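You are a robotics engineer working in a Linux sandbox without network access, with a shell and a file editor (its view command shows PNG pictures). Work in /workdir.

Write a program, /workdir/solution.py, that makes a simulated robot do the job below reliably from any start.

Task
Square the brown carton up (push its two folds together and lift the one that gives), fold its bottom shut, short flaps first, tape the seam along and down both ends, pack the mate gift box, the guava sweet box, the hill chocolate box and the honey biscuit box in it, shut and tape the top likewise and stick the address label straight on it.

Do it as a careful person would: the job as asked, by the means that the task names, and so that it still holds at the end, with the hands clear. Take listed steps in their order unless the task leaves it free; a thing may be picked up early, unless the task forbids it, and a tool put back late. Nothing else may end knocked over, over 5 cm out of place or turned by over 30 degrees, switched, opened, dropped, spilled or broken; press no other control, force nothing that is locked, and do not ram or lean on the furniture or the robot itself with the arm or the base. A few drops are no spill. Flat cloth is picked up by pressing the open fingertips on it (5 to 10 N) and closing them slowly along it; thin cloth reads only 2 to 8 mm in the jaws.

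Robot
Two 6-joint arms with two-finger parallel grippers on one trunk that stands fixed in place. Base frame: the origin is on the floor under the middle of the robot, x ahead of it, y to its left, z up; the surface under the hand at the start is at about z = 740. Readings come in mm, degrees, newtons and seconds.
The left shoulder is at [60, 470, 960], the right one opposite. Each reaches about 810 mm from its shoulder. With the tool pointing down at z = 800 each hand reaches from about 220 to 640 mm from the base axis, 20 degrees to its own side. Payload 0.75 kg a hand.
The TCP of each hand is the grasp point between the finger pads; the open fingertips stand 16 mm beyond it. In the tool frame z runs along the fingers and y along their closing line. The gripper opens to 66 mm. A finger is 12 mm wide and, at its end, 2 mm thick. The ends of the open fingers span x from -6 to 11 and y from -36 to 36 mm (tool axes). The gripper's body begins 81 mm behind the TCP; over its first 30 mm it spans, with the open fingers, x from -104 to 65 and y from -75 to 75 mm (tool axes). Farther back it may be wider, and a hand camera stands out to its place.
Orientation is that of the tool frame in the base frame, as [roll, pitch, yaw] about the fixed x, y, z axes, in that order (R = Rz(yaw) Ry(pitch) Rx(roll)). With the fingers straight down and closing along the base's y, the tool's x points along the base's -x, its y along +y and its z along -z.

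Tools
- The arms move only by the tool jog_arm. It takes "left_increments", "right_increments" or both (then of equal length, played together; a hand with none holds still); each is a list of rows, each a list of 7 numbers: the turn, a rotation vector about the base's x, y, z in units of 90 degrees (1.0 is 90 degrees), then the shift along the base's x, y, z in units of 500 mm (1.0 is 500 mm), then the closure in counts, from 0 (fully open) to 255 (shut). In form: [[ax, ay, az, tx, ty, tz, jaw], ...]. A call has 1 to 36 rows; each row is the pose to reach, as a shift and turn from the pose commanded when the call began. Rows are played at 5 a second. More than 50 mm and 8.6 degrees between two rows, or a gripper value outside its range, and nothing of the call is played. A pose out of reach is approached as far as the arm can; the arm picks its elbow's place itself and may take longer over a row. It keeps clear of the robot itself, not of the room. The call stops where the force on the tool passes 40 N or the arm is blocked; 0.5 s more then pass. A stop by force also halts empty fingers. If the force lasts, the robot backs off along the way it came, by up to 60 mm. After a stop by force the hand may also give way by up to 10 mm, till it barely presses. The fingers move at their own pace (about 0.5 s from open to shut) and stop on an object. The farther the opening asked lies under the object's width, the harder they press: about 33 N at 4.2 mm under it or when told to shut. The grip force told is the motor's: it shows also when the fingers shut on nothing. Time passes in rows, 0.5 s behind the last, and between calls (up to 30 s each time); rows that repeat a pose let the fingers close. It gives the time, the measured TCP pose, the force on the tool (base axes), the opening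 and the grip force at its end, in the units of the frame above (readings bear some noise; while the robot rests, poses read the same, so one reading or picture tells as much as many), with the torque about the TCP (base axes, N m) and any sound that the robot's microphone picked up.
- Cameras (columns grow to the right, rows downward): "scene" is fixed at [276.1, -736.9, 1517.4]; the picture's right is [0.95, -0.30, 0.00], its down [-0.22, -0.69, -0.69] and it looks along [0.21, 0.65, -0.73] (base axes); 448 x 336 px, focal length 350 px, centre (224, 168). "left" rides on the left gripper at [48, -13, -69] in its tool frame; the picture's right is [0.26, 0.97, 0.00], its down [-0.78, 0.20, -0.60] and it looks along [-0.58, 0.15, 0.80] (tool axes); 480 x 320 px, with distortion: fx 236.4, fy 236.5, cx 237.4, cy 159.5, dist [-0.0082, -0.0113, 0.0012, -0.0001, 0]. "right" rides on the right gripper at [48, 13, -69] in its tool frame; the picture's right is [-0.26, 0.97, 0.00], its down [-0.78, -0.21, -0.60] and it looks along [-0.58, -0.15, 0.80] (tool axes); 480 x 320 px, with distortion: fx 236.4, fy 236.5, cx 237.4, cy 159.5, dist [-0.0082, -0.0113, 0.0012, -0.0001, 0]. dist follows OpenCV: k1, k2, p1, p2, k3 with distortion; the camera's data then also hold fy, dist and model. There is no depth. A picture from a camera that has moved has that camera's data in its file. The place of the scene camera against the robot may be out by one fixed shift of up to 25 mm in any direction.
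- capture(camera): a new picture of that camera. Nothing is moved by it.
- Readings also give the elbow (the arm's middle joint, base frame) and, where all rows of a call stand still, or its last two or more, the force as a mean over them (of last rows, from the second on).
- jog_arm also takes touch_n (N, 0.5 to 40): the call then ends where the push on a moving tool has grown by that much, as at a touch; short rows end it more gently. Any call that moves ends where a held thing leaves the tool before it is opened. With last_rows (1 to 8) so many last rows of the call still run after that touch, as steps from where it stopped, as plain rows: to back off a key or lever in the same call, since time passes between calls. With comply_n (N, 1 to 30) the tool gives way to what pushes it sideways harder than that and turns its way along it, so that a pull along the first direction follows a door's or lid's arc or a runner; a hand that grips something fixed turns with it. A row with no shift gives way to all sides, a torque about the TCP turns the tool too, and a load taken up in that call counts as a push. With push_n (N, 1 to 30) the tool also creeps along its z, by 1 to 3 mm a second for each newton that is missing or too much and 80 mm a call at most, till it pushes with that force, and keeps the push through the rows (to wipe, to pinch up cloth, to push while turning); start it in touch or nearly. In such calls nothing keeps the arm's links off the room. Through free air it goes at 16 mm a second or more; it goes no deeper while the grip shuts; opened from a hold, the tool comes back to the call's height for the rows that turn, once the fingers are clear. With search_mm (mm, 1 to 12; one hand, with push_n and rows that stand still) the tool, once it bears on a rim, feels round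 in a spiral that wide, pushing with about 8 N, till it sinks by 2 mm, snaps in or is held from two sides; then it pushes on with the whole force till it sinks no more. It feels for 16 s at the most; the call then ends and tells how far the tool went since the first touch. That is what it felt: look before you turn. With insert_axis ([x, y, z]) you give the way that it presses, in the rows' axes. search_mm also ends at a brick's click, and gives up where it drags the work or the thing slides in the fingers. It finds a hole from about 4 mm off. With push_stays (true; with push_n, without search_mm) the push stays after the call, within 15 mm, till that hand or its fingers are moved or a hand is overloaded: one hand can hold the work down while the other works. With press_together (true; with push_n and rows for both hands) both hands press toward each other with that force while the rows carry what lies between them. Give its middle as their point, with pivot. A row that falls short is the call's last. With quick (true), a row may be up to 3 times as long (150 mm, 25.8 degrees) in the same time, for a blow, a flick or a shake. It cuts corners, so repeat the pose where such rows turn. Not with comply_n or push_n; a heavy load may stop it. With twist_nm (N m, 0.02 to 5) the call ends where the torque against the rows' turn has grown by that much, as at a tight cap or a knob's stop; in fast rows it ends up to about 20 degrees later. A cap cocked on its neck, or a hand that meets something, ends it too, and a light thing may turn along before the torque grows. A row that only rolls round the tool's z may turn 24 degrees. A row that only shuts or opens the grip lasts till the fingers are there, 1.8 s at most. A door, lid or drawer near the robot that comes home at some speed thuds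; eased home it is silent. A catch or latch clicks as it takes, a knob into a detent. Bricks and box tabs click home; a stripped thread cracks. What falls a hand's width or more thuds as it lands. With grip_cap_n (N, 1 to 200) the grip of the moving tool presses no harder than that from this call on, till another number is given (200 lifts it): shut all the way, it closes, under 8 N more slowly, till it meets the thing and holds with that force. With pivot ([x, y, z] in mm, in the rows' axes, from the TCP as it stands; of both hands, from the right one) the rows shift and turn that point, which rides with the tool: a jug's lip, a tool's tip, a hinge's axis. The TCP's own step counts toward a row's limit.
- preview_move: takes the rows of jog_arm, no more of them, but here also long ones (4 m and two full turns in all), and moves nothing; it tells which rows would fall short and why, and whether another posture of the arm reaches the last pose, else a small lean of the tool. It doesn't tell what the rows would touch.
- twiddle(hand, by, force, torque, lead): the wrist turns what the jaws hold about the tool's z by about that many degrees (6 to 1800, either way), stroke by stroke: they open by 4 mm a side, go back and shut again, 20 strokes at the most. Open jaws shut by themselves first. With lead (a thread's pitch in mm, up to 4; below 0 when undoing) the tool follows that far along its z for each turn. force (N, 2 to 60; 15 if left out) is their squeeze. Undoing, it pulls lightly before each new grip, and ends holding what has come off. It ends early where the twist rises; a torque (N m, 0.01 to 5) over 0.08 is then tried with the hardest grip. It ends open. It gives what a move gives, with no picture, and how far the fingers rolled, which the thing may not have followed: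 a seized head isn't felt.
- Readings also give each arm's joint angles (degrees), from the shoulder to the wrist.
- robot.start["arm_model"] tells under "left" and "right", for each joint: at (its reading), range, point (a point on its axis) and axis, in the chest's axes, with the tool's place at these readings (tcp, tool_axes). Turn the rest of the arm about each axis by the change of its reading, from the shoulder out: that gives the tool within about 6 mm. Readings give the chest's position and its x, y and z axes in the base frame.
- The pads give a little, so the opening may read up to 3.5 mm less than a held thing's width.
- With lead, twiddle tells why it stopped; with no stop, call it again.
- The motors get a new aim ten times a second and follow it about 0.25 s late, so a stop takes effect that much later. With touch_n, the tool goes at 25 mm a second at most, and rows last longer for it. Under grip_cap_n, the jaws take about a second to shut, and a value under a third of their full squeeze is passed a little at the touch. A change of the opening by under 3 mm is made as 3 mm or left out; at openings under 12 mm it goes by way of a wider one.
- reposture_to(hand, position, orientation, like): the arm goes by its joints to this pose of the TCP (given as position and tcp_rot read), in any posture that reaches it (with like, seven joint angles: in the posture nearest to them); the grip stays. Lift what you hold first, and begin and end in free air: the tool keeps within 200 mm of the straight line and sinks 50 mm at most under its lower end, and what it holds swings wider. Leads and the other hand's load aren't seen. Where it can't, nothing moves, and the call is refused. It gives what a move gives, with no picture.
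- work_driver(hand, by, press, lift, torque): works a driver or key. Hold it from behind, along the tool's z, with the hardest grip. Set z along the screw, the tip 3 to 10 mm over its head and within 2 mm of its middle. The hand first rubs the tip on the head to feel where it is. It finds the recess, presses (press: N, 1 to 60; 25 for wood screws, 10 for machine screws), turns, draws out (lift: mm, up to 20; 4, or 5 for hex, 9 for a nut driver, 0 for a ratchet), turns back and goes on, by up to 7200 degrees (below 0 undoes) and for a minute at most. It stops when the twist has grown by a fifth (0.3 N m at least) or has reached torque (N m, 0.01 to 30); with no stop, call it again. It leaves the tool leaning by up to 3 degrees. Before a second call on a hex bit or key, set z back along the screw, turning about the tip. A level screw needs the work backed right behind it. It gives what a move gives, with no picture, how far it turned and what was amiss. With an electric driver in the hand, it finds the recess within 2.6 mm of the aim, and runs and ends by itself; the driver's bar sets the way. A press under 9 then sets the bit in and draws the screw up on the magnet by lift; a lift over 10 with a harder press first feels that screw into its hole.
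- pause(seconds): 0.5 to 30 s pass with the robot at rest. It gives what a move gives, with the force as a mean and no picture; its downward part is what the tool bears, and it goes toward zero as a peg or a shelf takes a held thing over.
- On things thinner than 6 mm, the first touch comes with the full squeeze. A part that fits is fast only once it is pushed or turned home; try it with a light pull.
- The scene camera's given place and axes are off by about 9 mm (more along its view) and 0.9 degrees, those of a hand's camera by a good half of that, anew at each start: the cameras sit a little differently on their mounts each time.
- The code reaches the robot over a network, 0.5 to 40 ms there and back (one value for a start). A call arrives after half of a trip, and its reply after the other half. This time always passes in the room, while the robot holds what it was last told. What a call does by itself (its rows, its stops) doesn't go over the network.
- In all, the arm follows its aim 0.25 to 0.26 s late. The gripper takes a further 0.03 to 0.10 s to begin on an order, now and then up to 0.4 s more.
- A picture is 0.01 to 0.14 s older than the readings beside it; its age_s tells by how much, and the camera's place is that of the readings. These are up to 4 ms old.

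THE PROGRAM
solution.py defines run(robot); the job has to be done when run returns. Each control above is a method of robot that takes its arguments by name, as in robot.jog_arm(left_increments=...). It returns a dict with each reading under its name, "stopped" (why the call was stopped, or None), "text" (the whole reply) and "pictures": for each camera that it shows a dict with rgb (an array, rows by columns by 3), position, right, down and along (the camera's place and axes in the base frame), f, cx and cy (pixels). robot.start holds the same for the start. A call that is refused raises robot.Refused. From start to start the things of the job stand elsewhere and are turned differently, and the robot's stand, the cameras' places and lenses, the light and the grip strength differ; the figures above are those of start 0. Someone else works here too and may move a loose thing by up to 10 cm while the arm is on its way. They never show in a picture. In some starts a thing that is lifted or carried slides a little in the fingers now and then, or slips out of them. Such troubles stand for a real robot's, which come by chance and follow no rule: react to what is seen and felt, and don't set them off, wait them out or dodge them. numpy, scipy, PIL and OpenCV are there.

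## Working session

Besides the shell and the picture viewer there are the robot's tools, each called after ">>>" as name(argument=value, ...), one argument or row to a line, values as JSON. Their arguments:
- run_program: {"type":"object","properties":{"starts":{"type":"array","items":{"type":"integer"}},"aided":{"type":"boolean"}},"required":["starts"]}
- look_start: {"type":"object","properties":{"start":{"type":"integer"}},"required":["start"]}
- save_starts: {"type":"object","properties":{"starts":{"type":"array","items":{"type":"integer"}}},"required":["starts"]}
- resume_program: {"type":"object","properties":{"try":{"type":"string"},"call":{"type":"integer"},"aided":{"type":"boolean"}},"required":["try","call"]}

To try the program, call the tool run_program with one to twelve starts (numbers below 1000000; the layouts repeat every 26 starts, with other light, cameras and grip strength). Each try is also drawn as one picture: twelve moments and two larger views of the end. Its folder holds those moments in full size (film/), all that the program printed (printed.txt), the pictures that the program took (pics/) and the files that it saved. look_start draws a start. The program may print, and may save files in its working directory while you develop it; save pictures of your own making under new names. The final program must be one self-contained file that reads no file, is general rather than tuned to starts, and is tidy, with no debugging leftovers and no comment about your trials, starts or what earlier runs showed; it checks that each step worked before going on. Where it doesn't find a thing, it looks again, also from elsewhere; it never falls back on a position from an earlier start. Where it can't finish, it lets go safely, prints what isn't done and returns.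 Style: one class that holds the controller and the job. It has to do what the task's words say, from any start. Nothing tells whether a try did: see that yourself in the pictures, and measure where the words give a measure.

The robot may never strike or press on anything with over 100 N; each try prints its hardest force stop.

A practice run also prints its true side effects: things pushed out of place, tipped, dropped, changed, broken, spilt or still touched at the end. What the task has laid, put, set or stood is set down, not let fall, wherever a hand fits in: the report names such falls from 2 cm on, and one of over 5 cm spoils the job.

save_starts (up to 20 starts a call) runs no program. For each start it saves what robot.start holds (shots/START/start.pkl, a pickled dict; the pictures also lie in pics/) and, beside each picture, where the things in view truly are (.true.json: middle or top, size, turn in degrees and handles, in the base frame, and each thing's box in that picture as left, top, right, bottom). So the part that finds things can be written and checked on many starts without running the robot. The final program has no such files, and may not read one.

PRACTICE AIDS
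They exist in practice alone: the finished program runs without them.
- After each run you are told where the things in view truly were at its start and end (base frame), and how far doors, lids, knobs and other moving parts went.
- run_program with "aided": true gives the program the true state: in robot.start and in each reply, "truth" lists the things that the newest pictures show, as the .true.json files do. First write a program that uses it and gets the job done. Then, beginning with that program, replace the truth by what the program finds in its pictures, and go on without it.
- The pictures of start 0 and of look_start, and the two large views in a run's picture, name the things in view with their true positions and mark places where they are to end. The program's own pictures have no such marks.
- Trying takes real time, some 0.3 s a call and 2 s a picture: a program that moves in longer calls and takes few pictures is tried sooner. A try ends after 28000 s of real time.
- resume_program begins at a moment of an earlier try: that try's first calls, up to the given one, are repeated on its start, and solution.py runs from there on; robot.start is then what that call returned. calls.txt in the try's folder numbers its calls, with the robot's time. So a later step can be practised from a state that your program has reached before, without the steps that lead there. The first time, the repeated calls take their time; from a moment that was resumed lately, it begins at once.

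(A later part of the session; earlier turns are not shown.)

```bash
cd /workdir; cat src/c_see.py src/h_pack.py src/i_label.py; cat devrun.py
```

```text
    # Seeing

    def look(self, hand):
        """A picture from a hand's camera, with a mask for each colour."""
        reply = self.robot.capture(camera=hand)
        return self.view_of(hand, reply['pictures'][hand], self.joints(hand), self.read(hand))

    def view_of(self, hand, shot, joints, pose):
        lens = np.array([[shot['f'], 0, shot['cx']], [0, shot.get('fy', shot['f']), shot['cy']], [0, 0, 1]])
        rgb = cv2.undistort(shot['rgb'], lens, vec(*shot.get('dist', [0] * 5))).astype(np.float32)
        view = SimpleNamespace(hand=hand, lens=lens, rgb=rgb, joints=joints, eye=vec(*shot['position']),
                               axes=np.column_stack([shot['right'], shot['down'], shot['along']]))
        fingers = np.zeros(rgb.shape[:2], np.uint8)
        for side in (-1, 1):
            corners = [vec(x * (8 + .325 * d), side * (pose[2] / 2 - 2 + y * (6 + .46 * d)), FINGERTIP + 2 - d)
                       for d in (0, 72) for x in (-1, 1) for y in (0, 1)]
            pixels = self.project(view, corners @ pose[1].T + pose[0], np.zeros(15))
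            cv2.fillConvexPoly(fingers, cv2.convexHull(pixels.astype(np.int32)), 1)
        scene = rgb[..., 1][(fingers == 0) & (rgb.min(2) < 190)]
        smooth = cv2.GaussianBlur(rgb, (0, 0), .7) * np.float32(np.clip(105 / np.median(scene), 1, 2.5))
        light = np.log(smooth + 8)
        tint = light[..., ::2] - light[..., 1:2]
        table = (np.abs(tint - self.table_tint[hand]).max(2) < .13) & (tint.max(2) < -.06) & (smooth[..., 1] > 50)
        if table.mean() > .05:
            self.table_tint[hand] = np.median(tint[table], 0)
        tint = tint - self.table_tint[hand].astype(np.float32)
        nearest = np.argmin([(tint[..., 0] - r) ** 2 + (tint[..., 1] - b) ** 2 for _, r, b in TINTS], 0)
        names = [name for name, _, _ in TINTS]
        nearest[(smooth.max(2) < 13) | (fingers > 0) & (smooth.max(2) < 90)] = names.index('grey')
        masks = {name: (np.array(names) == name)[nearest].astype(np.float32) for name in set(names)}
        masks['white'] = masks['grey'] * (smooth.min(2) > 150)
        masks['hidden'] = cv2.morphologyEx(masks['grey'] - masks['white'], cv2.MORPH_OPEN, np.ones((4, 4)))
        for name, size in ('card', 5), ('white', 7), ('red', 7), ('purple', 7), ('yellow', 7), ('green', 11):
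            solid = cv2.medianBlur(masks[name], 3)
            masks[name] = cv2.morphologyEx(solid, cv2.MORPH_CLOSE, cv2.getStructuringElement(cv2.MORPH_ELLIPSE, (size, size)))
        eye, frame = self.camera(view)
        rays = np.dstack([*np.mgrid[:rgb.shape[0], :rgb.shape[1]][::-1], np.ones(rgb.shape[:2])]) @ (frame @ np.linalg.inv(lens)).T
        floor = (eye[0] - TABLE_EDGE) * rays[..., 2] > (eye[2] - TABLE) * rays[..., 0]
        masks['unclear'] = np.maximum(masks['hidden'], floor)  # the floor has the colour of card
        view.masks = masks
        return view

    def camera(self, view, fault=None):
        """The true place and axes of the camera that took a view."""
        fault = self.fault[view.hand] if fault is None else fault
        read, tool, _ = forward(view.hand, view.joints)
        true, true_tool, _ = forward(view.hand, view.joints + fault[:6])
        eye = true + fault[6:9] + true_tool @ ((view.eye - read) @ tool + fault[9:12])
        return eye, true_tool @ tool.T @ view.axes @ turn(fault[12:])

    def project(self, view, points, fault=None):
        eye, frame = self.camera(view, fault)
        rays = (points - eye) @ frame @ view.lens.T
        return rays[..., :2] / np.maximum(rays[..., 2:], 1)

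    def floor_map(self, views, colour, height):
        """Per cell of the table: 1 where the views show the colour at that height, -1 where another, 0 if hidden."""
        votes, weights = 0, 1e-3
        for view in views:
            pixels = self.project(view, self.cells + Z * height)
            rays = self.cells + Z * height - view.eye
            seen = sample(1 - view.masks['hidden'] * (.7 if colour == 'white' else 1), pixels)
            seen = seen * (rays[..., 2] ** 2 / (rays ** 2).sum(2)) ** 2
            votes, weights = votes + seen * (2 * sample(view.masks[colour], pixels) - 1), weights + seen
        return (votes / (weights + .05)).astype(np.float32)

    def scan(self, views, colour, height, size, yaws, allowed=True):
        """Where a level rectangle of a colour fits best, as (x, y, yaw) and a score up to 1."""
        chart, best = self.floor_map(views, colour, height), (None, -1)
        half = int(np.hypot(*size) / 2 / CELL) + 6
        grid = np.stack(np.mgrid[-half:half + 1, -half:half + 1], -1) * CELL
        for yaw in yaws:
            out = (np.abs(grid @ turn(Z * yaw)[:2, :2]) - vec(*size) / 2).max(2)
            inner, rim = out < 0, (out > 3) & (out < 22)
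            score = cv2.filter2D(chart, -1, (.6 * inner / inner.sum() - .4 * rim / rim.sum()).astype(np.float32),
                                 borderType=cv2.BORDER_CONSTANT) * allowed
            if score.max() > best[1]:
                best = vec(*self.cells[np.unravel_index(score.argmax(), score.shape)][:2], yaw), score.max()
        return best

    def cover(self, views, shape, guess, strides):
        """Shifts a model of card until its silhouettes cover the card in the views."""
        charts = [cv2.resize((2 * v.masks['card'] - 1) * (1 - v.masks['unclear']), None, fx=.25, fy=.25, interpolation=cv2.INTER_AREA)
                  for v in views]

        def score(values):
            total = 0
            for view, chart in zip(views, charts):
                silhouette = np.zeros(chart.shape, np.uint8)
                for corners in np.clip(self.project(view, shape(values)) * 2, -8000, 8000).astype(np.int32):
                    cv2.fillConvexPoly(silhouette, corners, 1, shift=3)
                total += (chart * silhouette).sum()
            return total

        best = vec(*guess)
        for scale, stride in itertools.product((4, 4, 4, 2, 2, 1, 1), np.diag(strides)[np.nonzero(strides)]):
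            best = max((best, best + stride * scale, best - stride * scale), key=score)
        return best

    def edges(self, view, colour, quads, reach):
        """Seeks the colour's edge across the model's outline: which points, their normals and where it was found."""
        face, edge, share, normal = outline(self.project(view, quads), view.rgb.shape)
        if not len(face):
            return None
        start = self.project(view, quads[face, edge] * (1 - share[:, None]) + quads[face, (edge + 1) % 4] * share[:, None])
        steps = np.arange(-reach - 4, reach + 4.1, .5)
        lines = start[:, None] + steps[:, None] * normal[:, None]
        total = np.cumsum(sample(view.masks[colour], lines), 1)
        fall, where = (2 * total[:, 8:-8] - total[:, :-16] - total[:, 16:]) / 8, steps[8:-8] + .25
        best = np.argmax(fall - .25 * np.abs(where) / reach, 1)
        shades = sample(view.rgb, lines)
        slope = np.linalg.norm(shades[:, 2:] - shades[:, :-2], axis=2) ** 3 * (np.abs(steps[1:-1] - where[best, None]) < 1.8)
        found = start + normal * (slope @ steps[1:-1] / (slope.sum(1) + 1e-9))[:, None]
        shown = 1 - view.masks['unclear' if colour == 'card' else 'hidden'] * (colour != 'white')
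        good = (fall.max(1) > .55) & (sample(shown, (found + 4 * normal)[None])[0] > .5)
        open_view = sample(shown, (start + 4 * normal)[None])[0] > .5
        return SimpleNamespace(view=view, face=face[good], edge=edge[good], share=share[good, None],
                               normal=normal[good], found=found[good], expected=(open_view | good).sum())

    def fit(self, views, model, guess, spread, reaches=(14, 8, 4, 3), calibrate=False, play=2):
        """Fits a model, which gives (colour, quads) pairs, to the outlines in the views.

        With `calibrate` the arms' faults are fitted along with it. Returns the values, their
        uncertainty, and the share of the outline in view that agrees within `play` pixels."""
        n = len(guess)
        prior, spread = vec(*guess), vec(*spread)
        values = prior.copy()
        if calibrate:
            prior, spread = np.r_[prior, np.zeros(30)], np.r_[spread, FAULT_SPREAD, FAULT_SPREAD]
            values = np.r_[values, self.fault[LEFT], self.fault[RIGHT]]

        def faults(v):
            return dict(zip(HANDS, v[n:].reshape(2, -1))) if calibrate else self.fault

        def misses(v):
            parts, fault, out = model(v[:n]), faults(v), []
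            for k, m in marks:
                quads = parts[k][1]
                points = quads[m.face, m.edge] * (1 - m.share) + quads[m.face, (m.edge + 1) % 4] * m.share
                out.append(((self.project(m.view, points, fault[m.view.hand]) - m.found) * m.normal).sum(1))
            return np.concatenate(out)

        for reach in reaches:
            marks = [(k, self.edges(view, colour, quads, reach))
                     for view in views for k, (colour, quads) in enumerate(model(values[:n]))]
            marks = [(k, m) for k, m in marks if m]
            if sum(len(m.face) for _, m in marks) < 8:
                return values[:n], spread[:n], 0
            miss = left = misses(values)
            slope = np.array([misses(values + step) - miss for step in np.eye(len(values)) * .02]).T / .02
            for scale in (reach, reach / 2, reach / 4, reach / 4):
                weighted = slope.T / (1 + (left / scale) ** 2) / EDGE_NOISE ** 2
                information = weighted @ slope + np.diag(spread ** -2.0)
                step = -np.linalg.solve(information, weighted @ miss + (values - prior) / spread ** 2)
                left = miss + slope @ step
            values = values + step
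            self.fault = faults(values)
        agree = (np.abs(left) < play).sum() / sum(m.expected for _, m in marks)
        return values[:n], np.sqrt(np.diag(np.linalg.inv(information)))[:n], agree


    # Turning the carton over and packing it

    def at_walls(self, *way, gap=0, squeeze=0):
        """Both hands' fingertips at the long walls, through (place, height, roll, lean)."""
        ways = {h: [] for h in HANDS}
        for hand, ((x, y, yaw), z, roll, lean) in itertools.product(HANDS, way):
            out, up = -SIDE[hand] * heading(yaw), turn(heading(yaw) * roll) @ Z
            point = vec(x, y, z) + (HALF_WIDTH + 3 + 6 * abs(sin(lean)) + gap) * out
            ways[hand].append(pressing(hand, tips_at(point, axes(-out * cos(lean) - up * sin(lean), up), OPEN), -squeeze * out))
        return ways

    def carry(self, *way):
        """Squeezes the carton between both hands, takes it along a way and lets go.

        The fingertips only hold while they stand square to the walls."""
        self.move(self.at_walls(way[0], gap=16), step=25)
        self.move(self.at_walls(way[0], squeeze=3), step=12)
        for stage in way:
            stop = self.move(self.at_walls(stage, squeeze=17), step=15, swing=7)
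            if stop or norm(self.tips(LEFT) - self.tips(RIGHT)) < 2 * HALF_WIDTH - 15:
                raise RuntimeError('the carton has slipped')
        self.move(self.at_walls(way[-1], gap=16), step=12)

    def turn_over(self):
        """Rolls the carton onto its end and on onto its taped bottom."""
        if self.make_room():
            self.see_carton(self.overview())

        def spot(place, ahead):
            return place + vec(*heading(place[2] - 90)[:2], 0) * ahead

        start, end = self.carton.place, vec(*TURN_SPOT)
        turned = spot(vec(*start[:2], end[2]), -20)
        self.travel(self.at_walls((spot(start, -20), 945, 0, 30), gap=45))
        self.carry((spot(start, -20), 908, 0, 30), (turned, 908, 0, 30), (turned, 905, 0, 4), (spot(end, -20), 905, 0, 4))
        self.carry((spot(end, 20), 905, 0, 4), (spot(end, 20), 935, 0, 2), (spot(end, 45), 972, -30, 0),
                   (spot(end, 15), 968, -60, 0), (end, 930, -90, 0), (end, 882, -90, 0))
        place = self.spot_near(PACK_SPOT)
        start, end = spot(end, 54), spot(place, -14)
        landing = vec(end[0], *TURN_SPOT[1:])
        self.carry((start, 884, -90, 0), (start, 915, -100, 0), (start, 925, -135, 0), (landing, 890, -180, -4),
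                   (landing, 842, -180, -8), (landing, 822, -180, -20), (landing, 824, -180, -30), (end, 824, -180, -30))
        self.move(self.at_walls((end, 900, -180, -34), gap=70))
        self.note_carton(TABLE + WALL + 3, (*place, 0, 0, 0, 0, 0))
        self.see_carton(self.overview())

    def in_carton(self, name, end, height, tilt=0):
        """The left hand with a box whose underside is at a height over its stack's place."""
        middle, along, _ = self.frame()
        distance, lean, offset = STACKS[name]
        box = box_at(self.boxes[name].size, *(middle + distance * along)[:2], yaw_of(along), height)
        position, tool, _ = self.box_grip(box, 1, lean, offset)
        return position, turn(along * tilt) @ tool, 0

    def pack_box(self, name):
        """Tries to set a box on its stack in the carton; returns whether it lies there."""
        ends = self.packing_ends(name, self.boxes[name])
        if not ends:
            if not (self.park(name, False) or self.drag_box(name)):
                raise RuntimeError(f'the {name} is out of reach')
            return False
        end = min(ends, key=lambda e: abs(wrap(yaw_of(heading(self.boxes[name].yaw) * e) - 175)))
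        if not self.take_box(LEFT, name, end, *STACKS[name][1:]):
            return False
        height = TABLE + 7 + sum(self.boxes[n].size[2] for n in self.packed if STACKS[n] == STACKS[name])
        over = self.carton.rim + FLAP + 20
        tilt = next((a for a in (0, 6, 12) if leeway(LEFT, self.in_carton(name, 1, over, a)) > 4), 18)
        if not self.carried(LEFT, name, self.travel({LEFT: [raised(self.goal[LEFT]), self.in_carton(name, 1, over, tilt)]}, step=55, swing=14)):
            return False
        self.go(LEFT, self.in_carton(name, 1, over - 70, tilt / 2), self.in_carton(name, 1, over - 110), step=22)
        self.settle([LEFT])
        self.go(LEFT, self.in_carton(name, 1, height - 3), step=14, hold=1)
        if self.lag(LEFT)[2] < -20:
            raise RuntimeError(f'the {name} does not go into the carton')
        self.put_box(LEFT)
        self.go(LEFT, *(shifted(self.in_carton(name, 1, z, a), 0, OPEN) for z, a in ((over - 110, 0), (over - 70, tilt / 2), (over, tilt))))
        return True

    def pack(self):
        for name in BOXES:
            if not any(self.pack_box(name) for _ in range(6)):
                raise RuntimeError(f'the {name} is not to be packed')
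            self.packed.append(name)
        self.see_carton(self.overview())

    # The label

    def at_label(self, middle, yaw, slant, opening, back=0):
        """The left jaws on the free end of a level label, which they come at from the side by `slant`."""
        way = heading(yaw - slant)
        point = middle - 45 * heading(yaw) + 18 * heading(yaw + 90) - back * way
        return tips_at(point, axes(way * cos(20) - Z * sin(20), np.cross(way, Z)), opening)

    def on_top(self, distance, up, opening):
        """The right fingertips on the label."""
        middle, along, across = self.frame()
        return tips_at(middle + distance * along + 40 * across + (up + 2) * Z, leaning(-Z, (-across, 29)), opening)

    def take_label(self):
        """Peels the label off its feeder; returns the slant at which it is held."""
        self.search(LEFT, 'label', self.seek_label, vec(600, 100, TABLE) if self.label is None else self.label)
        middle, yaw = vec(*self.label[:2], TABLE + LABEL_HEIGHT), self.label[2]
        slant = next((a for a in (55, 62, 70, 78) if leeway(LEFT, self.at_label(middle, yaw, a, 0), True) > 6), 55)
        self.repose(LEFT, self.at_label(middle + 60 * Z, yaw, slant, 32, 70), True)
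        self.go(LEFT, self.at_label(middle, yaw, slant, 32, 45))
        self.settle([LEFT], 1.5)
        for _ in range(3):
            self.go(LEFT, self.at_label(middle, yaw, slant, 32), step=12)
            self.settle([LEFT], 1.5, 1)
            self.grip([LEFT], 0)
            if self.read(LEFT)[2] < 2.5:
                break
            self.grip([LEFT], 32)  # the jaws have caught the feeder's lip as well
            middle = middle - 4 * heading(yaw)
        self.go(LEFT, *(self.at_label(middle - back * heading(yaw) + up * Z, yaw, slant, 0)
                        for back, up in ((10, 20), (20, 50), (40, 90), (80, 160))), step=12)
        return slant

    def see_label(self, views, middle, yaw, droop):
        """How far the label's middle and yaw are from those given; None if it is not seen near them."""
        guess = vec(*(middle - LABEL[0] / 2 * heading(yaw)), yaw, droop)
        values, _, agree = self.fit(views, lambda v: [('white', label_shape(*v))], guess, (15, 15, 2, 10, 1 + droop / 5), (16, 10, 6, 4))
        shift = values[:3] + LABEL[0] / 2 * heading(values[3]) - middle
        return (shift * (1, 1, 0), values[3] - yaw) if agree > .35 else None

    def stick_label(self):
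        """Lays the label on the back flap, its hanging end first, and smooths it down by spreading the right fingers."""
        def over(distance, up, opening=0, back=0):
            return self.at_label(spot + distance * along + up * Z, yaw, slant, opening, back)

        middle, along, across = self.frame()
        spot, yaw = middle + 42 * across + 2 * Z, yaw_of(-along)
        for _ in range(3):
            slant = self.take_label()
            self.move({LEFT: [over(-12, 150), over(-12, 95)],
                       RIGHT: [self.resting(RIGHT), watching(RIGHT, middle - 110 * across + 330 * Z, spot + 60 * Z)]})
            self.settle([LEFT], 1.5)
            if miss := self.see_label([self.look(RIGHT)], spot - 12 * along + 95 * Z, yaw, 58):
                break
            self.go(LEFT, over(-12, 150, OPEN, 60))
        else:
            raise RuntimeError('the label does not come off its feeder')
        spot, yaw = spot - miss[0] * (norm(miss[0]) > 7), yaw - miss[1] * (abs(miss[1]) > 3)
        self.go(LEFT, over(-10, 45), over(0, 12), step=9)
        self.travel({RIGHT: [self.on_top(-24, 70, 4)]})
        self.go(RIGHT, self.on_top(-24, 20, 4), self.on_top(-24, -5, 4), step=14)
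        self.go(RIGHT, self.on_top(-24, -5, 60), hold=2)
        self.go(LEFT, over(0, 12, 14), over(0, 12, 14, 40), step=8)
        self.go(LEFT, over(0, 70, 14, 110))
        self.go(RIGHT, self.on_top(-24, 45, 60), hold=1)
        self.go(RIGHT, self.on_top(22, 45, 4), self.on_top(22, 20, 4), self.on_top(22, -5, 4), step=14, hold=1)
        self.go(RIGHT, self.on_top(22, -5, 60), hold=2)
        self.go(RIGHT, self.on_top(22, 80, 60))
        self.repose(LEFT, self.resting(LEFT), False)
        views = self.overview()
        self.see_carton(views)
        middle, along, across = self.frame()
        miss = self.see_label(views, middle + 42 * across + 2 * Z, yaw_of(-along), 0)
        if not miss or abs(miss[1]) > 8:
            raise RuntimeError('the label does not lie straight on the carton')
"""development wrapper: logging, checkpoints, resume"""
import sys,os,time,pickle,glob,traceback,re
sys.path.insert(0,'/workdir')
import numpy as np, cv2
import job
from job import *
np.set_printoptions(precision=1,suppress=True,linewidth=220)
LOG=open('log.txt','w'); REC=open('rec.pkl','wb')
def log(*a): print(*a,file=LOG,flush=True)
def say(*a): print(*a); log(*a)
class Link:
    more=None
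    def __init__(s,robot,n=0): s.r=robot; s.start=robot.start; s.Refused=robot.Refused; s.n=n; s.truth={}; s.wall={}; s.fresh={}; s.note(robot.start)
    def note(s,r):
        s.fresh={t['name']:t for t in r.get('truth') or []}; s.truth.update(s.fresh)
    def __getattr__(s,name):
        def call(**kw):
            t=time.time(); r=getattr(s.r,name)(**kw); s.n+=1; s.wall[name]=s.wall.get(name,0)+time.time()-t; s.note(r); return r
        return call
    def brief(s):
        f=s.fresh; out=[]
        for k in ('brown carton','brown carton back wall'):
            if k in f: out.append('%s %s %s %s'%(k[13:] or 'front',f[k]['centre'],f[k].get('yaw',''),f[k].get('tilt','')))
        out+=['%s %.0f'%(''.join(w[0] for w in n.split()[2:]),t['now']) for n,t in sorted(f.items()) if 'now' in t]
        if s.more: out+=['%s %s %s %s'%(k.split()[0],f[k]['centre'],f[k].get('yaw',''),f[k].get('tilt','')) for k in f if re.search(s.more,k)]
        return ' '.join(out)
def where():
    return '>'.join('%s:%d'%(f.name,f.lineno) for f in traceback.extract_stack() if f.filename.endswith('job.py') and f.name not in('go','move','grip','send','run'))[-60:]
class Dev(CartonJob):
    watch=()
    def send(self,rows,**o):
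        r=super().send(rows,**o); w=where()
        extra=[l for l in self.now['text'].split('\n') if not l.startswith(('left_','right_','chest','time_s','left joints','right joints','stops so far','truth'))]
        log('#%d t%.0f %s rows %d'%(self.robot.n,self.now['time_s'],w,max(map(len,rows.values()))),*['| %s tips %s lag %s F %s w %.1f q %s'%(h[0],self.tips(h),self.lag(h),self.force(h),self.read(h)[2],self.joints(h).round().astype(int)) for h in rows],[e[:150] for e in extra] or '')
        if any(re.search(k,w) for k in self.watch): self.peek()
        elif self.robot.fresh and not w.startswith(('survey','make_room')): log('      T',self.robot.brief(),self.gunlog())
        for h in rows: pickle.dump((h,self.robot.n,self.command[h],self.joints(h),self.now[h+'_force'],self.now[h+'_moment'],r),REC); REC.flush()
        return r
    def peek(self,cam='scene'):
        P=self.robot.capture(camera=cam)['pictures'][cam]; cv2.imwrite('p%03d.png'%self.robot.n,P['rgb'][...,::-1]); log('      P%d'%self.robot.n,self.robot.brief(),self.gunlog())
    def gunlog(self):
        T=self.robot.truth; g=self.robot.fresh.get('red tape gun')
        if not g or not len(self.load[RIGHT]) or self.gun_home is None or self.carton is None: return ''
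        F=self.pose(RIGHT)[1]@GUN_SAG.T; o=self.pose(RIGHT)[0]-F@GUN_GRIP; gy=F[:,1]; gc=vec(*g['centre'])
        for _ in range(4): gx=unit(gc-vec(*g['handles'][0])-17*gy); gy=unit(gy-gx*(gx@gy))
        b=heading(self.carton.place[2]+wrap(T['brown carton']['yaw']+90-self.carton.place[2],180)); a=np.cross(Z,b); c=(vec(*T['brown carton']['centre'])+vec(*T['brown carton back wall']['centre']))/2; c[2]=self.carton.rim+2
        B=np.array([a,b,Z]); tilt=lambda x:yaw_of((-x@a,-x[2]))
        return 'roller %s tilt %.0f skew %s read %s %.0f'%(B@(gc+141.5*gx-50.5*gy-c),tilt(gx),57.3*(B@np.cross(gx,gy))[::2],B@(o+F@ROLLER-c),tilt(F[:,0]))
    def taped(self,view,a,b):
        r=super().taped(view,a,b); log('   taped %.2f'%r,view.n); return r
    def sight_gun(self,f):
        r=super().sight_gun(f); log('   sighted: aim aside %.0f carton aside %.0f swing was %.1f'%(*r,self.gun_swing)); return r
    def roll(self,*a,**k):
        r=super().roll(*a,**k)
        if self.gunwatch or 'red tape gun' not in self.robot.fresh: self.peek('right')
        log('      M %.2f w %.1f ff %.0f'%(vec(*self.now['right_moment'])@self.frame()[2],self.read(RIGHT)[2],self.now['right_finger_force'])); return r
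    gunwatch=False
    def tape(self,spot,tab):
        try: super().tape(spot,tab)
        finally:
            if not len(self.load[RIGHT]):
              with contextlib.suppress(RuntimeError):
                m,a,b=self.frame(); self.travel({RIGHT:[watching(RIGHT,m-215*a-190*b+130*Z,m-90*a-20*Z)]}); self.peek('right'); os.rename('p%03d.png'%self.robot.n,'far%d.png'%tab); self.travel({RIGHT:[self.resting(RIGHT)]})
    def view_of(self,hand,shot,joints,pose):
        pickle.dump(dict(hand=hand,shot=shot,joints=joints,pose=pose,truth=self.robot.fresh,fault=self.fault,tint=dict(self.table_tint)),open('v%03d.pkl'%self.robot.n,'wb'))
        v=super().view_of(hand,shot,joints,pose); v.n=self.robot.n; log('#%d look'%v.n,hand,where(),self.robot.brief()); return v
    def fit(self,views,model,guess,*a,**k):
        r=super().fit(views,model,guess,*a,**k); log('   fit',where(),vec(*guess),'->',r[0],'sd',r[1],'agree %.2f'%r[2])
        for v in views:
            if not hasattr(v,'im'): v.im=cv2.resize(np.uint8(v.rgb[...,::-1]),None,fx=1.5,fy=1.5)
            if len(views)>2 and (len(guess)<7 and k.get('calibrate') or len(guess)==4): continue
            for c,F in model(r[0]): cv2.polylines(v.im,[np.int32(np.clip(q*1.5+.25,-3000,3000)*8) for q in self.project(v,F)],True,(255,255,0) if r[2]>.6 else (255,0,255),1,cv2.LINE_AA,3)
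            cv2.imwrite('f%03d.png'%v.n,v.im)
        return r
def startno(): return int(os.getcwd().split('start')[-1])
def main(robot,src=None,first=0,last=99,watch=(),cls=Dev,extra=None,skip=()):
    """src: run whose checkpoint before step `first` is taken up"""
    link=Link(robot); j=cls(link); j.watch=watch
    if src is not None:
        n,state=pickle.load(open(glob.glob('/workdir/runs/%03d_start%d/ck%02d.pkl'%(src,startno(),first))[0],'rb')); j.__dict__.update(state); link.n=n; j.watch=watch
        if len(j.gun)==3: j.gun=np.r_[j.gun,1]; j.obstacles['stand']=block((0,0,0),0,(376,1230,833))
    t0=time.time(); steps=j.steps()
    def check(k):
        pickle.dump((link.n,{a:b for a,b in j.__dict__.items() if a!='robot'}|{'now':{a:b for a,b in j.now.items() if a not in('pictures','truth')}}),open('ck%02d.pkl'%k,'wb'))
    try:
        for k in range(first,min(last+1,len(steps))):
            if k in skip: continue
            check(k); link.more={1:'box',2:'box',8:'box',12:'address'}.get(k); say('== step %d %s: call %d, sim %.0f, wall %.0f'%(k,steps[k][0],link.n,j.now['time_s'],time.time()-t0)); steps[k][1]()
        check(k+1); say('== end: call %d, sim %.0f, wall %.0f'%(link.n,j.now['time_s'],time.time()-t0),{a:round(b) for a,b in link.wall.items()})
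        if extra: extra(j)
    except Exception as e:
        say('FAILED at call',link.n,traceback.format_exc()[-700:]); j.peek()
    return j
def middle(robot,src,step,n,cls=Dev,watch=()):
    """state of checkpoint `step`, but the arms as they are now"""
    link=Link(robot,n); j=cls(link)
    state=pickle.load(open(glob.glob('/workdir/runs/%03d_start%d/ck%02d.pkl'%(src,startno(),step))[0],'rb'))[1]
    j.__dict__.update({k:v for k,v in state.items() if k not in('now','goal','lead','aim','command','drift','owed','unsure','load')}); j.watch=watch
    if len(j.gun)==3: j.gun=np.r_[j.gun,1]; j.obstacles['stand']=block((0,0,0),0,(376,1230,833))
    for h in HANDS: j.take_up(h,j.command[h])
    j.unsure=set(HANDS)
    return j
def guarded(j,f):
    try: f(); say('== done: call',j.robot.n)
    except Exception: say('FAILED at call',j.robot.n,traceback.format_exc()[-700:]); j.peek()
def injaw(j):
    """handle point and butt of the gun in tool axes, and the gun's angle there"""
    g=j.robot.fresh.get('red tape gun')
    if not g: j.peek('right'); g=j.robot.fresh.get('red tape gun')
    if not g: return 'unseen'
    p,R,w=j.pose(RIGHT); c=(vec(*g['centre'])-p)@R; h=(vec(*g['handles'][0])-p)@R; d=c-h
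    return 'handle %s centre %s ang %.0f w %.1f ff %.0f g(tool) %s'%(h,c,yaw_of((d[2],-d[0])),w,j.now['right_finger_force'],-10*R[2])
```

```bash
cd /workdir; tail -40 runs/106_start53/log.txt | cut -c1-260; ls runs/106_start53/*.pkl | tail -12; cat vw.py
```

```text
      T front [428.0, -3.0, 792.0] -22.0 88 back wall [363.0, -164.0, 798.0]   bbf 88 btf 90 bw 90 ftf 90 ltf 90 lw 90 rtf 90 rw 90 
#368 look right ring_gun:1530>take_gun:1505>see_gun:1441>search:850>look:564 front [428.0, -3.0, 792.0] -22.0 88 back wall [363.0, -164.0, 798.0]   bbf 88 btf 90 bw 90 ftf 90 ltf 90 lw 90 rtf 90 rw 90
   fit _gun:1505>see_gun:1441>search:851><lambda>:1441>seek_gun:831 [ 348.6 -566.3   72. ] -> [ 374.3 -564.6   62.7] sd [2.4 1.5 1.2] agree 0.31
#369 t586 >take_gun:1505>see_gun:1441>search:849>repose:544>travel:532 rows 6 | r tips [ 354.5 -695.6 1045.4] lag [-1.1  0.1 -0.5] F [-6.7  4.5 -3.8] w 65.7 q [-36  14  74  -3 108  -1] 
      T front [428.0, -3.0, 792.0] -22.0 88 btf 90 ftf 90 ltf 90 lw 90 rtf 90 
#370 look right ring_gun:1530>take_gun:1505>see_gun:1441>search:850>look:564 front [428.0, -3.0, 792.0] -22.0 88 btf 90 ftf 90 ltf 90 lw 90 rtf 90
   fit _gun:1505>see_gun:1441>search:851><lambda>:1441>seek_gun:831 [ 352.6 -570.3   72. ] -> [ 365.5 -570.7   65.4] sd [1.1 1.3 0.6] agree 0.29
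#371 t588 >take_gun:1505>see_gun:1441>search:849>repose:544>travel:532 rows 4 | r tips [ 487.  -544.6 1045.8] lag [-1.  -0.8 -0.8] F [-10.8   1.5  -4.6] w 65.7 q [ -9  29  50  -3 117  -1] 
      T front [428.0, -3.0, 792.0] -22.0 88 btf 90 ftf 90 ltf 90 lw 90 rtf 90 
#372 look right ring_gun:1530>take_gun:1505>see_gun:1441>search:850>look:564 front [428.0, -3.0, 792.0] -22.0 88 btf 90 ftf 90 ltf 90 lw 90 rtf 90
   fit _gun:1505>see_gun:1441>search:851><lambda>:1441>seek_gun:831 [ 372.  -576.6   78. ] -> [ 370.  -567.7   80.8] sd [1.5 1.1 0.8] agree 0.34
#373 t590 >take_gun:1505>see_gun:1441>search:849>repose:544>travel:532 rows 5 | r tips [ 220.9 -601.4 1044.2] lag [2.6 5.5 0.7] F [ 4.3 -2.2  2.6] w 65.7 q [-37 -17 110  -3 103  -4] 
      T front [428.0, -3.0, 792.0] -22.0 88 btf 90 ftf 90 ltf 90 lw 90 rtf 90 
#374 look right ring_gun:1530>take_gun:1505>see_gun:1441>search:850>look:564 front [428.0, -3.0, 792.0] -22.0 88 btf 90 ftf 90 ltf 90 lw 90 rtf 90
   fit _gun:1505>see_gun:1441>search:851><lambda>:1441>seek_gun:831 [ 348.6 -570.3   72. ] -> [ 365.3 -571.8   65.5] sd [1.  0.9 0.5] agree 0.31
#375 t592 >take_gun:1505>see_gun:1441>search:849>repose:544>travel:532 rows 5 | r tips [ 229.7 -433.7 1044.6] lag [2.3 1.2 0.4] F [4.4 0.5 1.8] w 65.7 q [ 14 -24 115  -3 104  -3] 
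      T front [428.0, -3.0, 792.0] -22.0 88 back wall [363.0, -164.0, 798.0]   btf 90 bw 90 ftf 90 ltf 90 lw 90 rtf 90 
#376 look right ring_gun:1530>take_gun:1505>see_gun:1441>search:850>look:564 front [428.0, -3.0, 792.0] -22.0 88 back wall [363.0, -164.0, 798.0]   btf 90 bw 90 ftf 90 ltf 90 lw 90 rtf 90
   fit _gun:1505>see_gun:1441>search:851><lambda>:1441>seek_gun:831 [ 348.6 -570.3   72. ] -> [ 365.3 -571.5   65.6] sd [1.  0.9 0.5] agree 0.34
#377 t595 <lambda>:1863>travel:532 rows 7 | r tips [ 527.9 -260.1  917.2] lag [-1.6  0.1  1. ] F [-13.4  -1.8   0. ] w 65.7 q [ 10  50  48  38 103 -46] 
      T front [428.0, -3.0, 792.0] -22.0 88 back wall [363.0, -164.0, 798.0]   bbf 88 btf 90 bw 90 fbf 88 ftf 90 ltf 90 rtf 90 rw 90 
      P378 front [428.0, -3.0, 792.0] -22.0 88 back wall [363.0, -164.0, 798.0]   bbf 88 btf 90 bw 90 fbf 88 ftf 90 ltf 90 rtf 90 rw 90 
#379 t596 <lambda>:1863>travel:532 rows 6 | r tips [ 328.4 -336.7 1111.6] lag [-0.9  2.1  0.1] F [5.2 1.3 4.4] w 65.7 q [  9 -10  94  24 100 -40] 
      T front [428.0, -3.0, 792.0] -22.0 88 back wall [363.0, -164.0, 798.0]   bbf 88 btf 90 bw 90 ftf 90 ltf 90 lw 90 rtf 90 rw 90 
FAILED at call 379 ting(LEFT))
    ~~~~~~~~~~~~~~^^^^^^^^^^^^^^^^^^^^^^^^^^^^^^^^^^^^^^^^^^^^^^^^^^^^^^^^^^^^^^^^^^
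  File "/workdir/job.py", line 1530, in bring_gun
    self.take_gun()
    ~~~~~~~~~~~~~^^
  File "/workdir/job.py", line 1505, in take_gun
    if not self.see_gun(handy):
           ~~~~~~~~~~~~^^^^^^^
  File "/workdir/job.py", line 1441, in see_gun
    self.search(RIGHT, 'tape gun', lambda views: self.seek_gun(views, self.cells[..., 1] < 0), before)
    ~~~~~~~~~~~^^^^^^^^^^^^^^^^^^^^^^^^^^^^^^^^^^^^^^^^^^^^^^^^^^^^^^^^^^^^^^^^^^^^^^^^^^^^^^^^^^^^^^^
  File "/workdir/job.py", line 853, in search
    raise RuntimeError(f'the {what} is not to be seen')
RuntimeError: the tape gun is not to be seen

      P380 front [428.0, -3.0, 792.0] -22.0 88 back wall [363.0, -164.0, 798.0]   btf 90 bw 90 ftf 90 ltf 90 lw 90 rtf 90 rw 90 
runs/106_start53/v329.pkl
runs/106_start53/v337.pkl
runs/106_start53/v346.pkl
runs/106_start53/v359.pkl
runs/106_start53/v363.pkl
runs/106_start53/v364.pkl
runs/106_start53/v366.pkl
runs/106_start53/v368.pkl
runs/106_start53/v370.pkl
runs/106_start53/v372.pkl
runs/106_start53/v374.pkl
runs/106_start53/v376.pkl
import sys,cv2,numpy as np,glob
# usage: vw.py run cols scale name1 name2 ...   (names ending with ~ are turned by 180)
def main(run,cols,scale,names,out='view/a.png'):
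    import os
    if os.path.exists(out): os.remove(out)
    R=glob.glob('/workdir/runs/%03d_%s'%(int(run.split('_')[0]),'start'+run.split('_')[1] if '_' in run else '*'))[0]+'/'
    fs=[]
    for n in names:
        fl=n.endswith('~'); n=n.rstrip('~')
        fs+=[(f,fl) for f in sorted(glob.glob(R+n+'.png'))]
    ims=[]
    for f,fl in fs:
        i=cv2.imread(f)
        if fl: i=np.ascontiguousarray(i[::-1,::-1])
        i=cv2.resize(i,None,fx=scale,fy=scale,interpolation=cv2.INTER_CUBIC if scale>1 else cv2.INTER_AREA)
        cv2.putText(i,f.split('/')[-1][:-4],(3,14),cv2.FONT_HERSHEY_SIMPLEX,0.5,(0,255,255),1); ims.append(i)
    h=max(i.shape[0] for i in ims); w=max(i.shape[1] for i in ims)
    M=np.zeros(((len(ims)+cols-1)//cols*h,cols*w,3),np.uint8)
    for k,i in enumerate(ims):
        r,c=divmod(k,cols); M[r*h:r*h+i.shape[0],c*w:c*w+i.shape[1]]=i
    cv2.imwrite(out,M)
if __name__=='__main__': main(sys.argv[1],int(sys.argv[2]),float(sys.argv[3]),sys.argv[4:])
```

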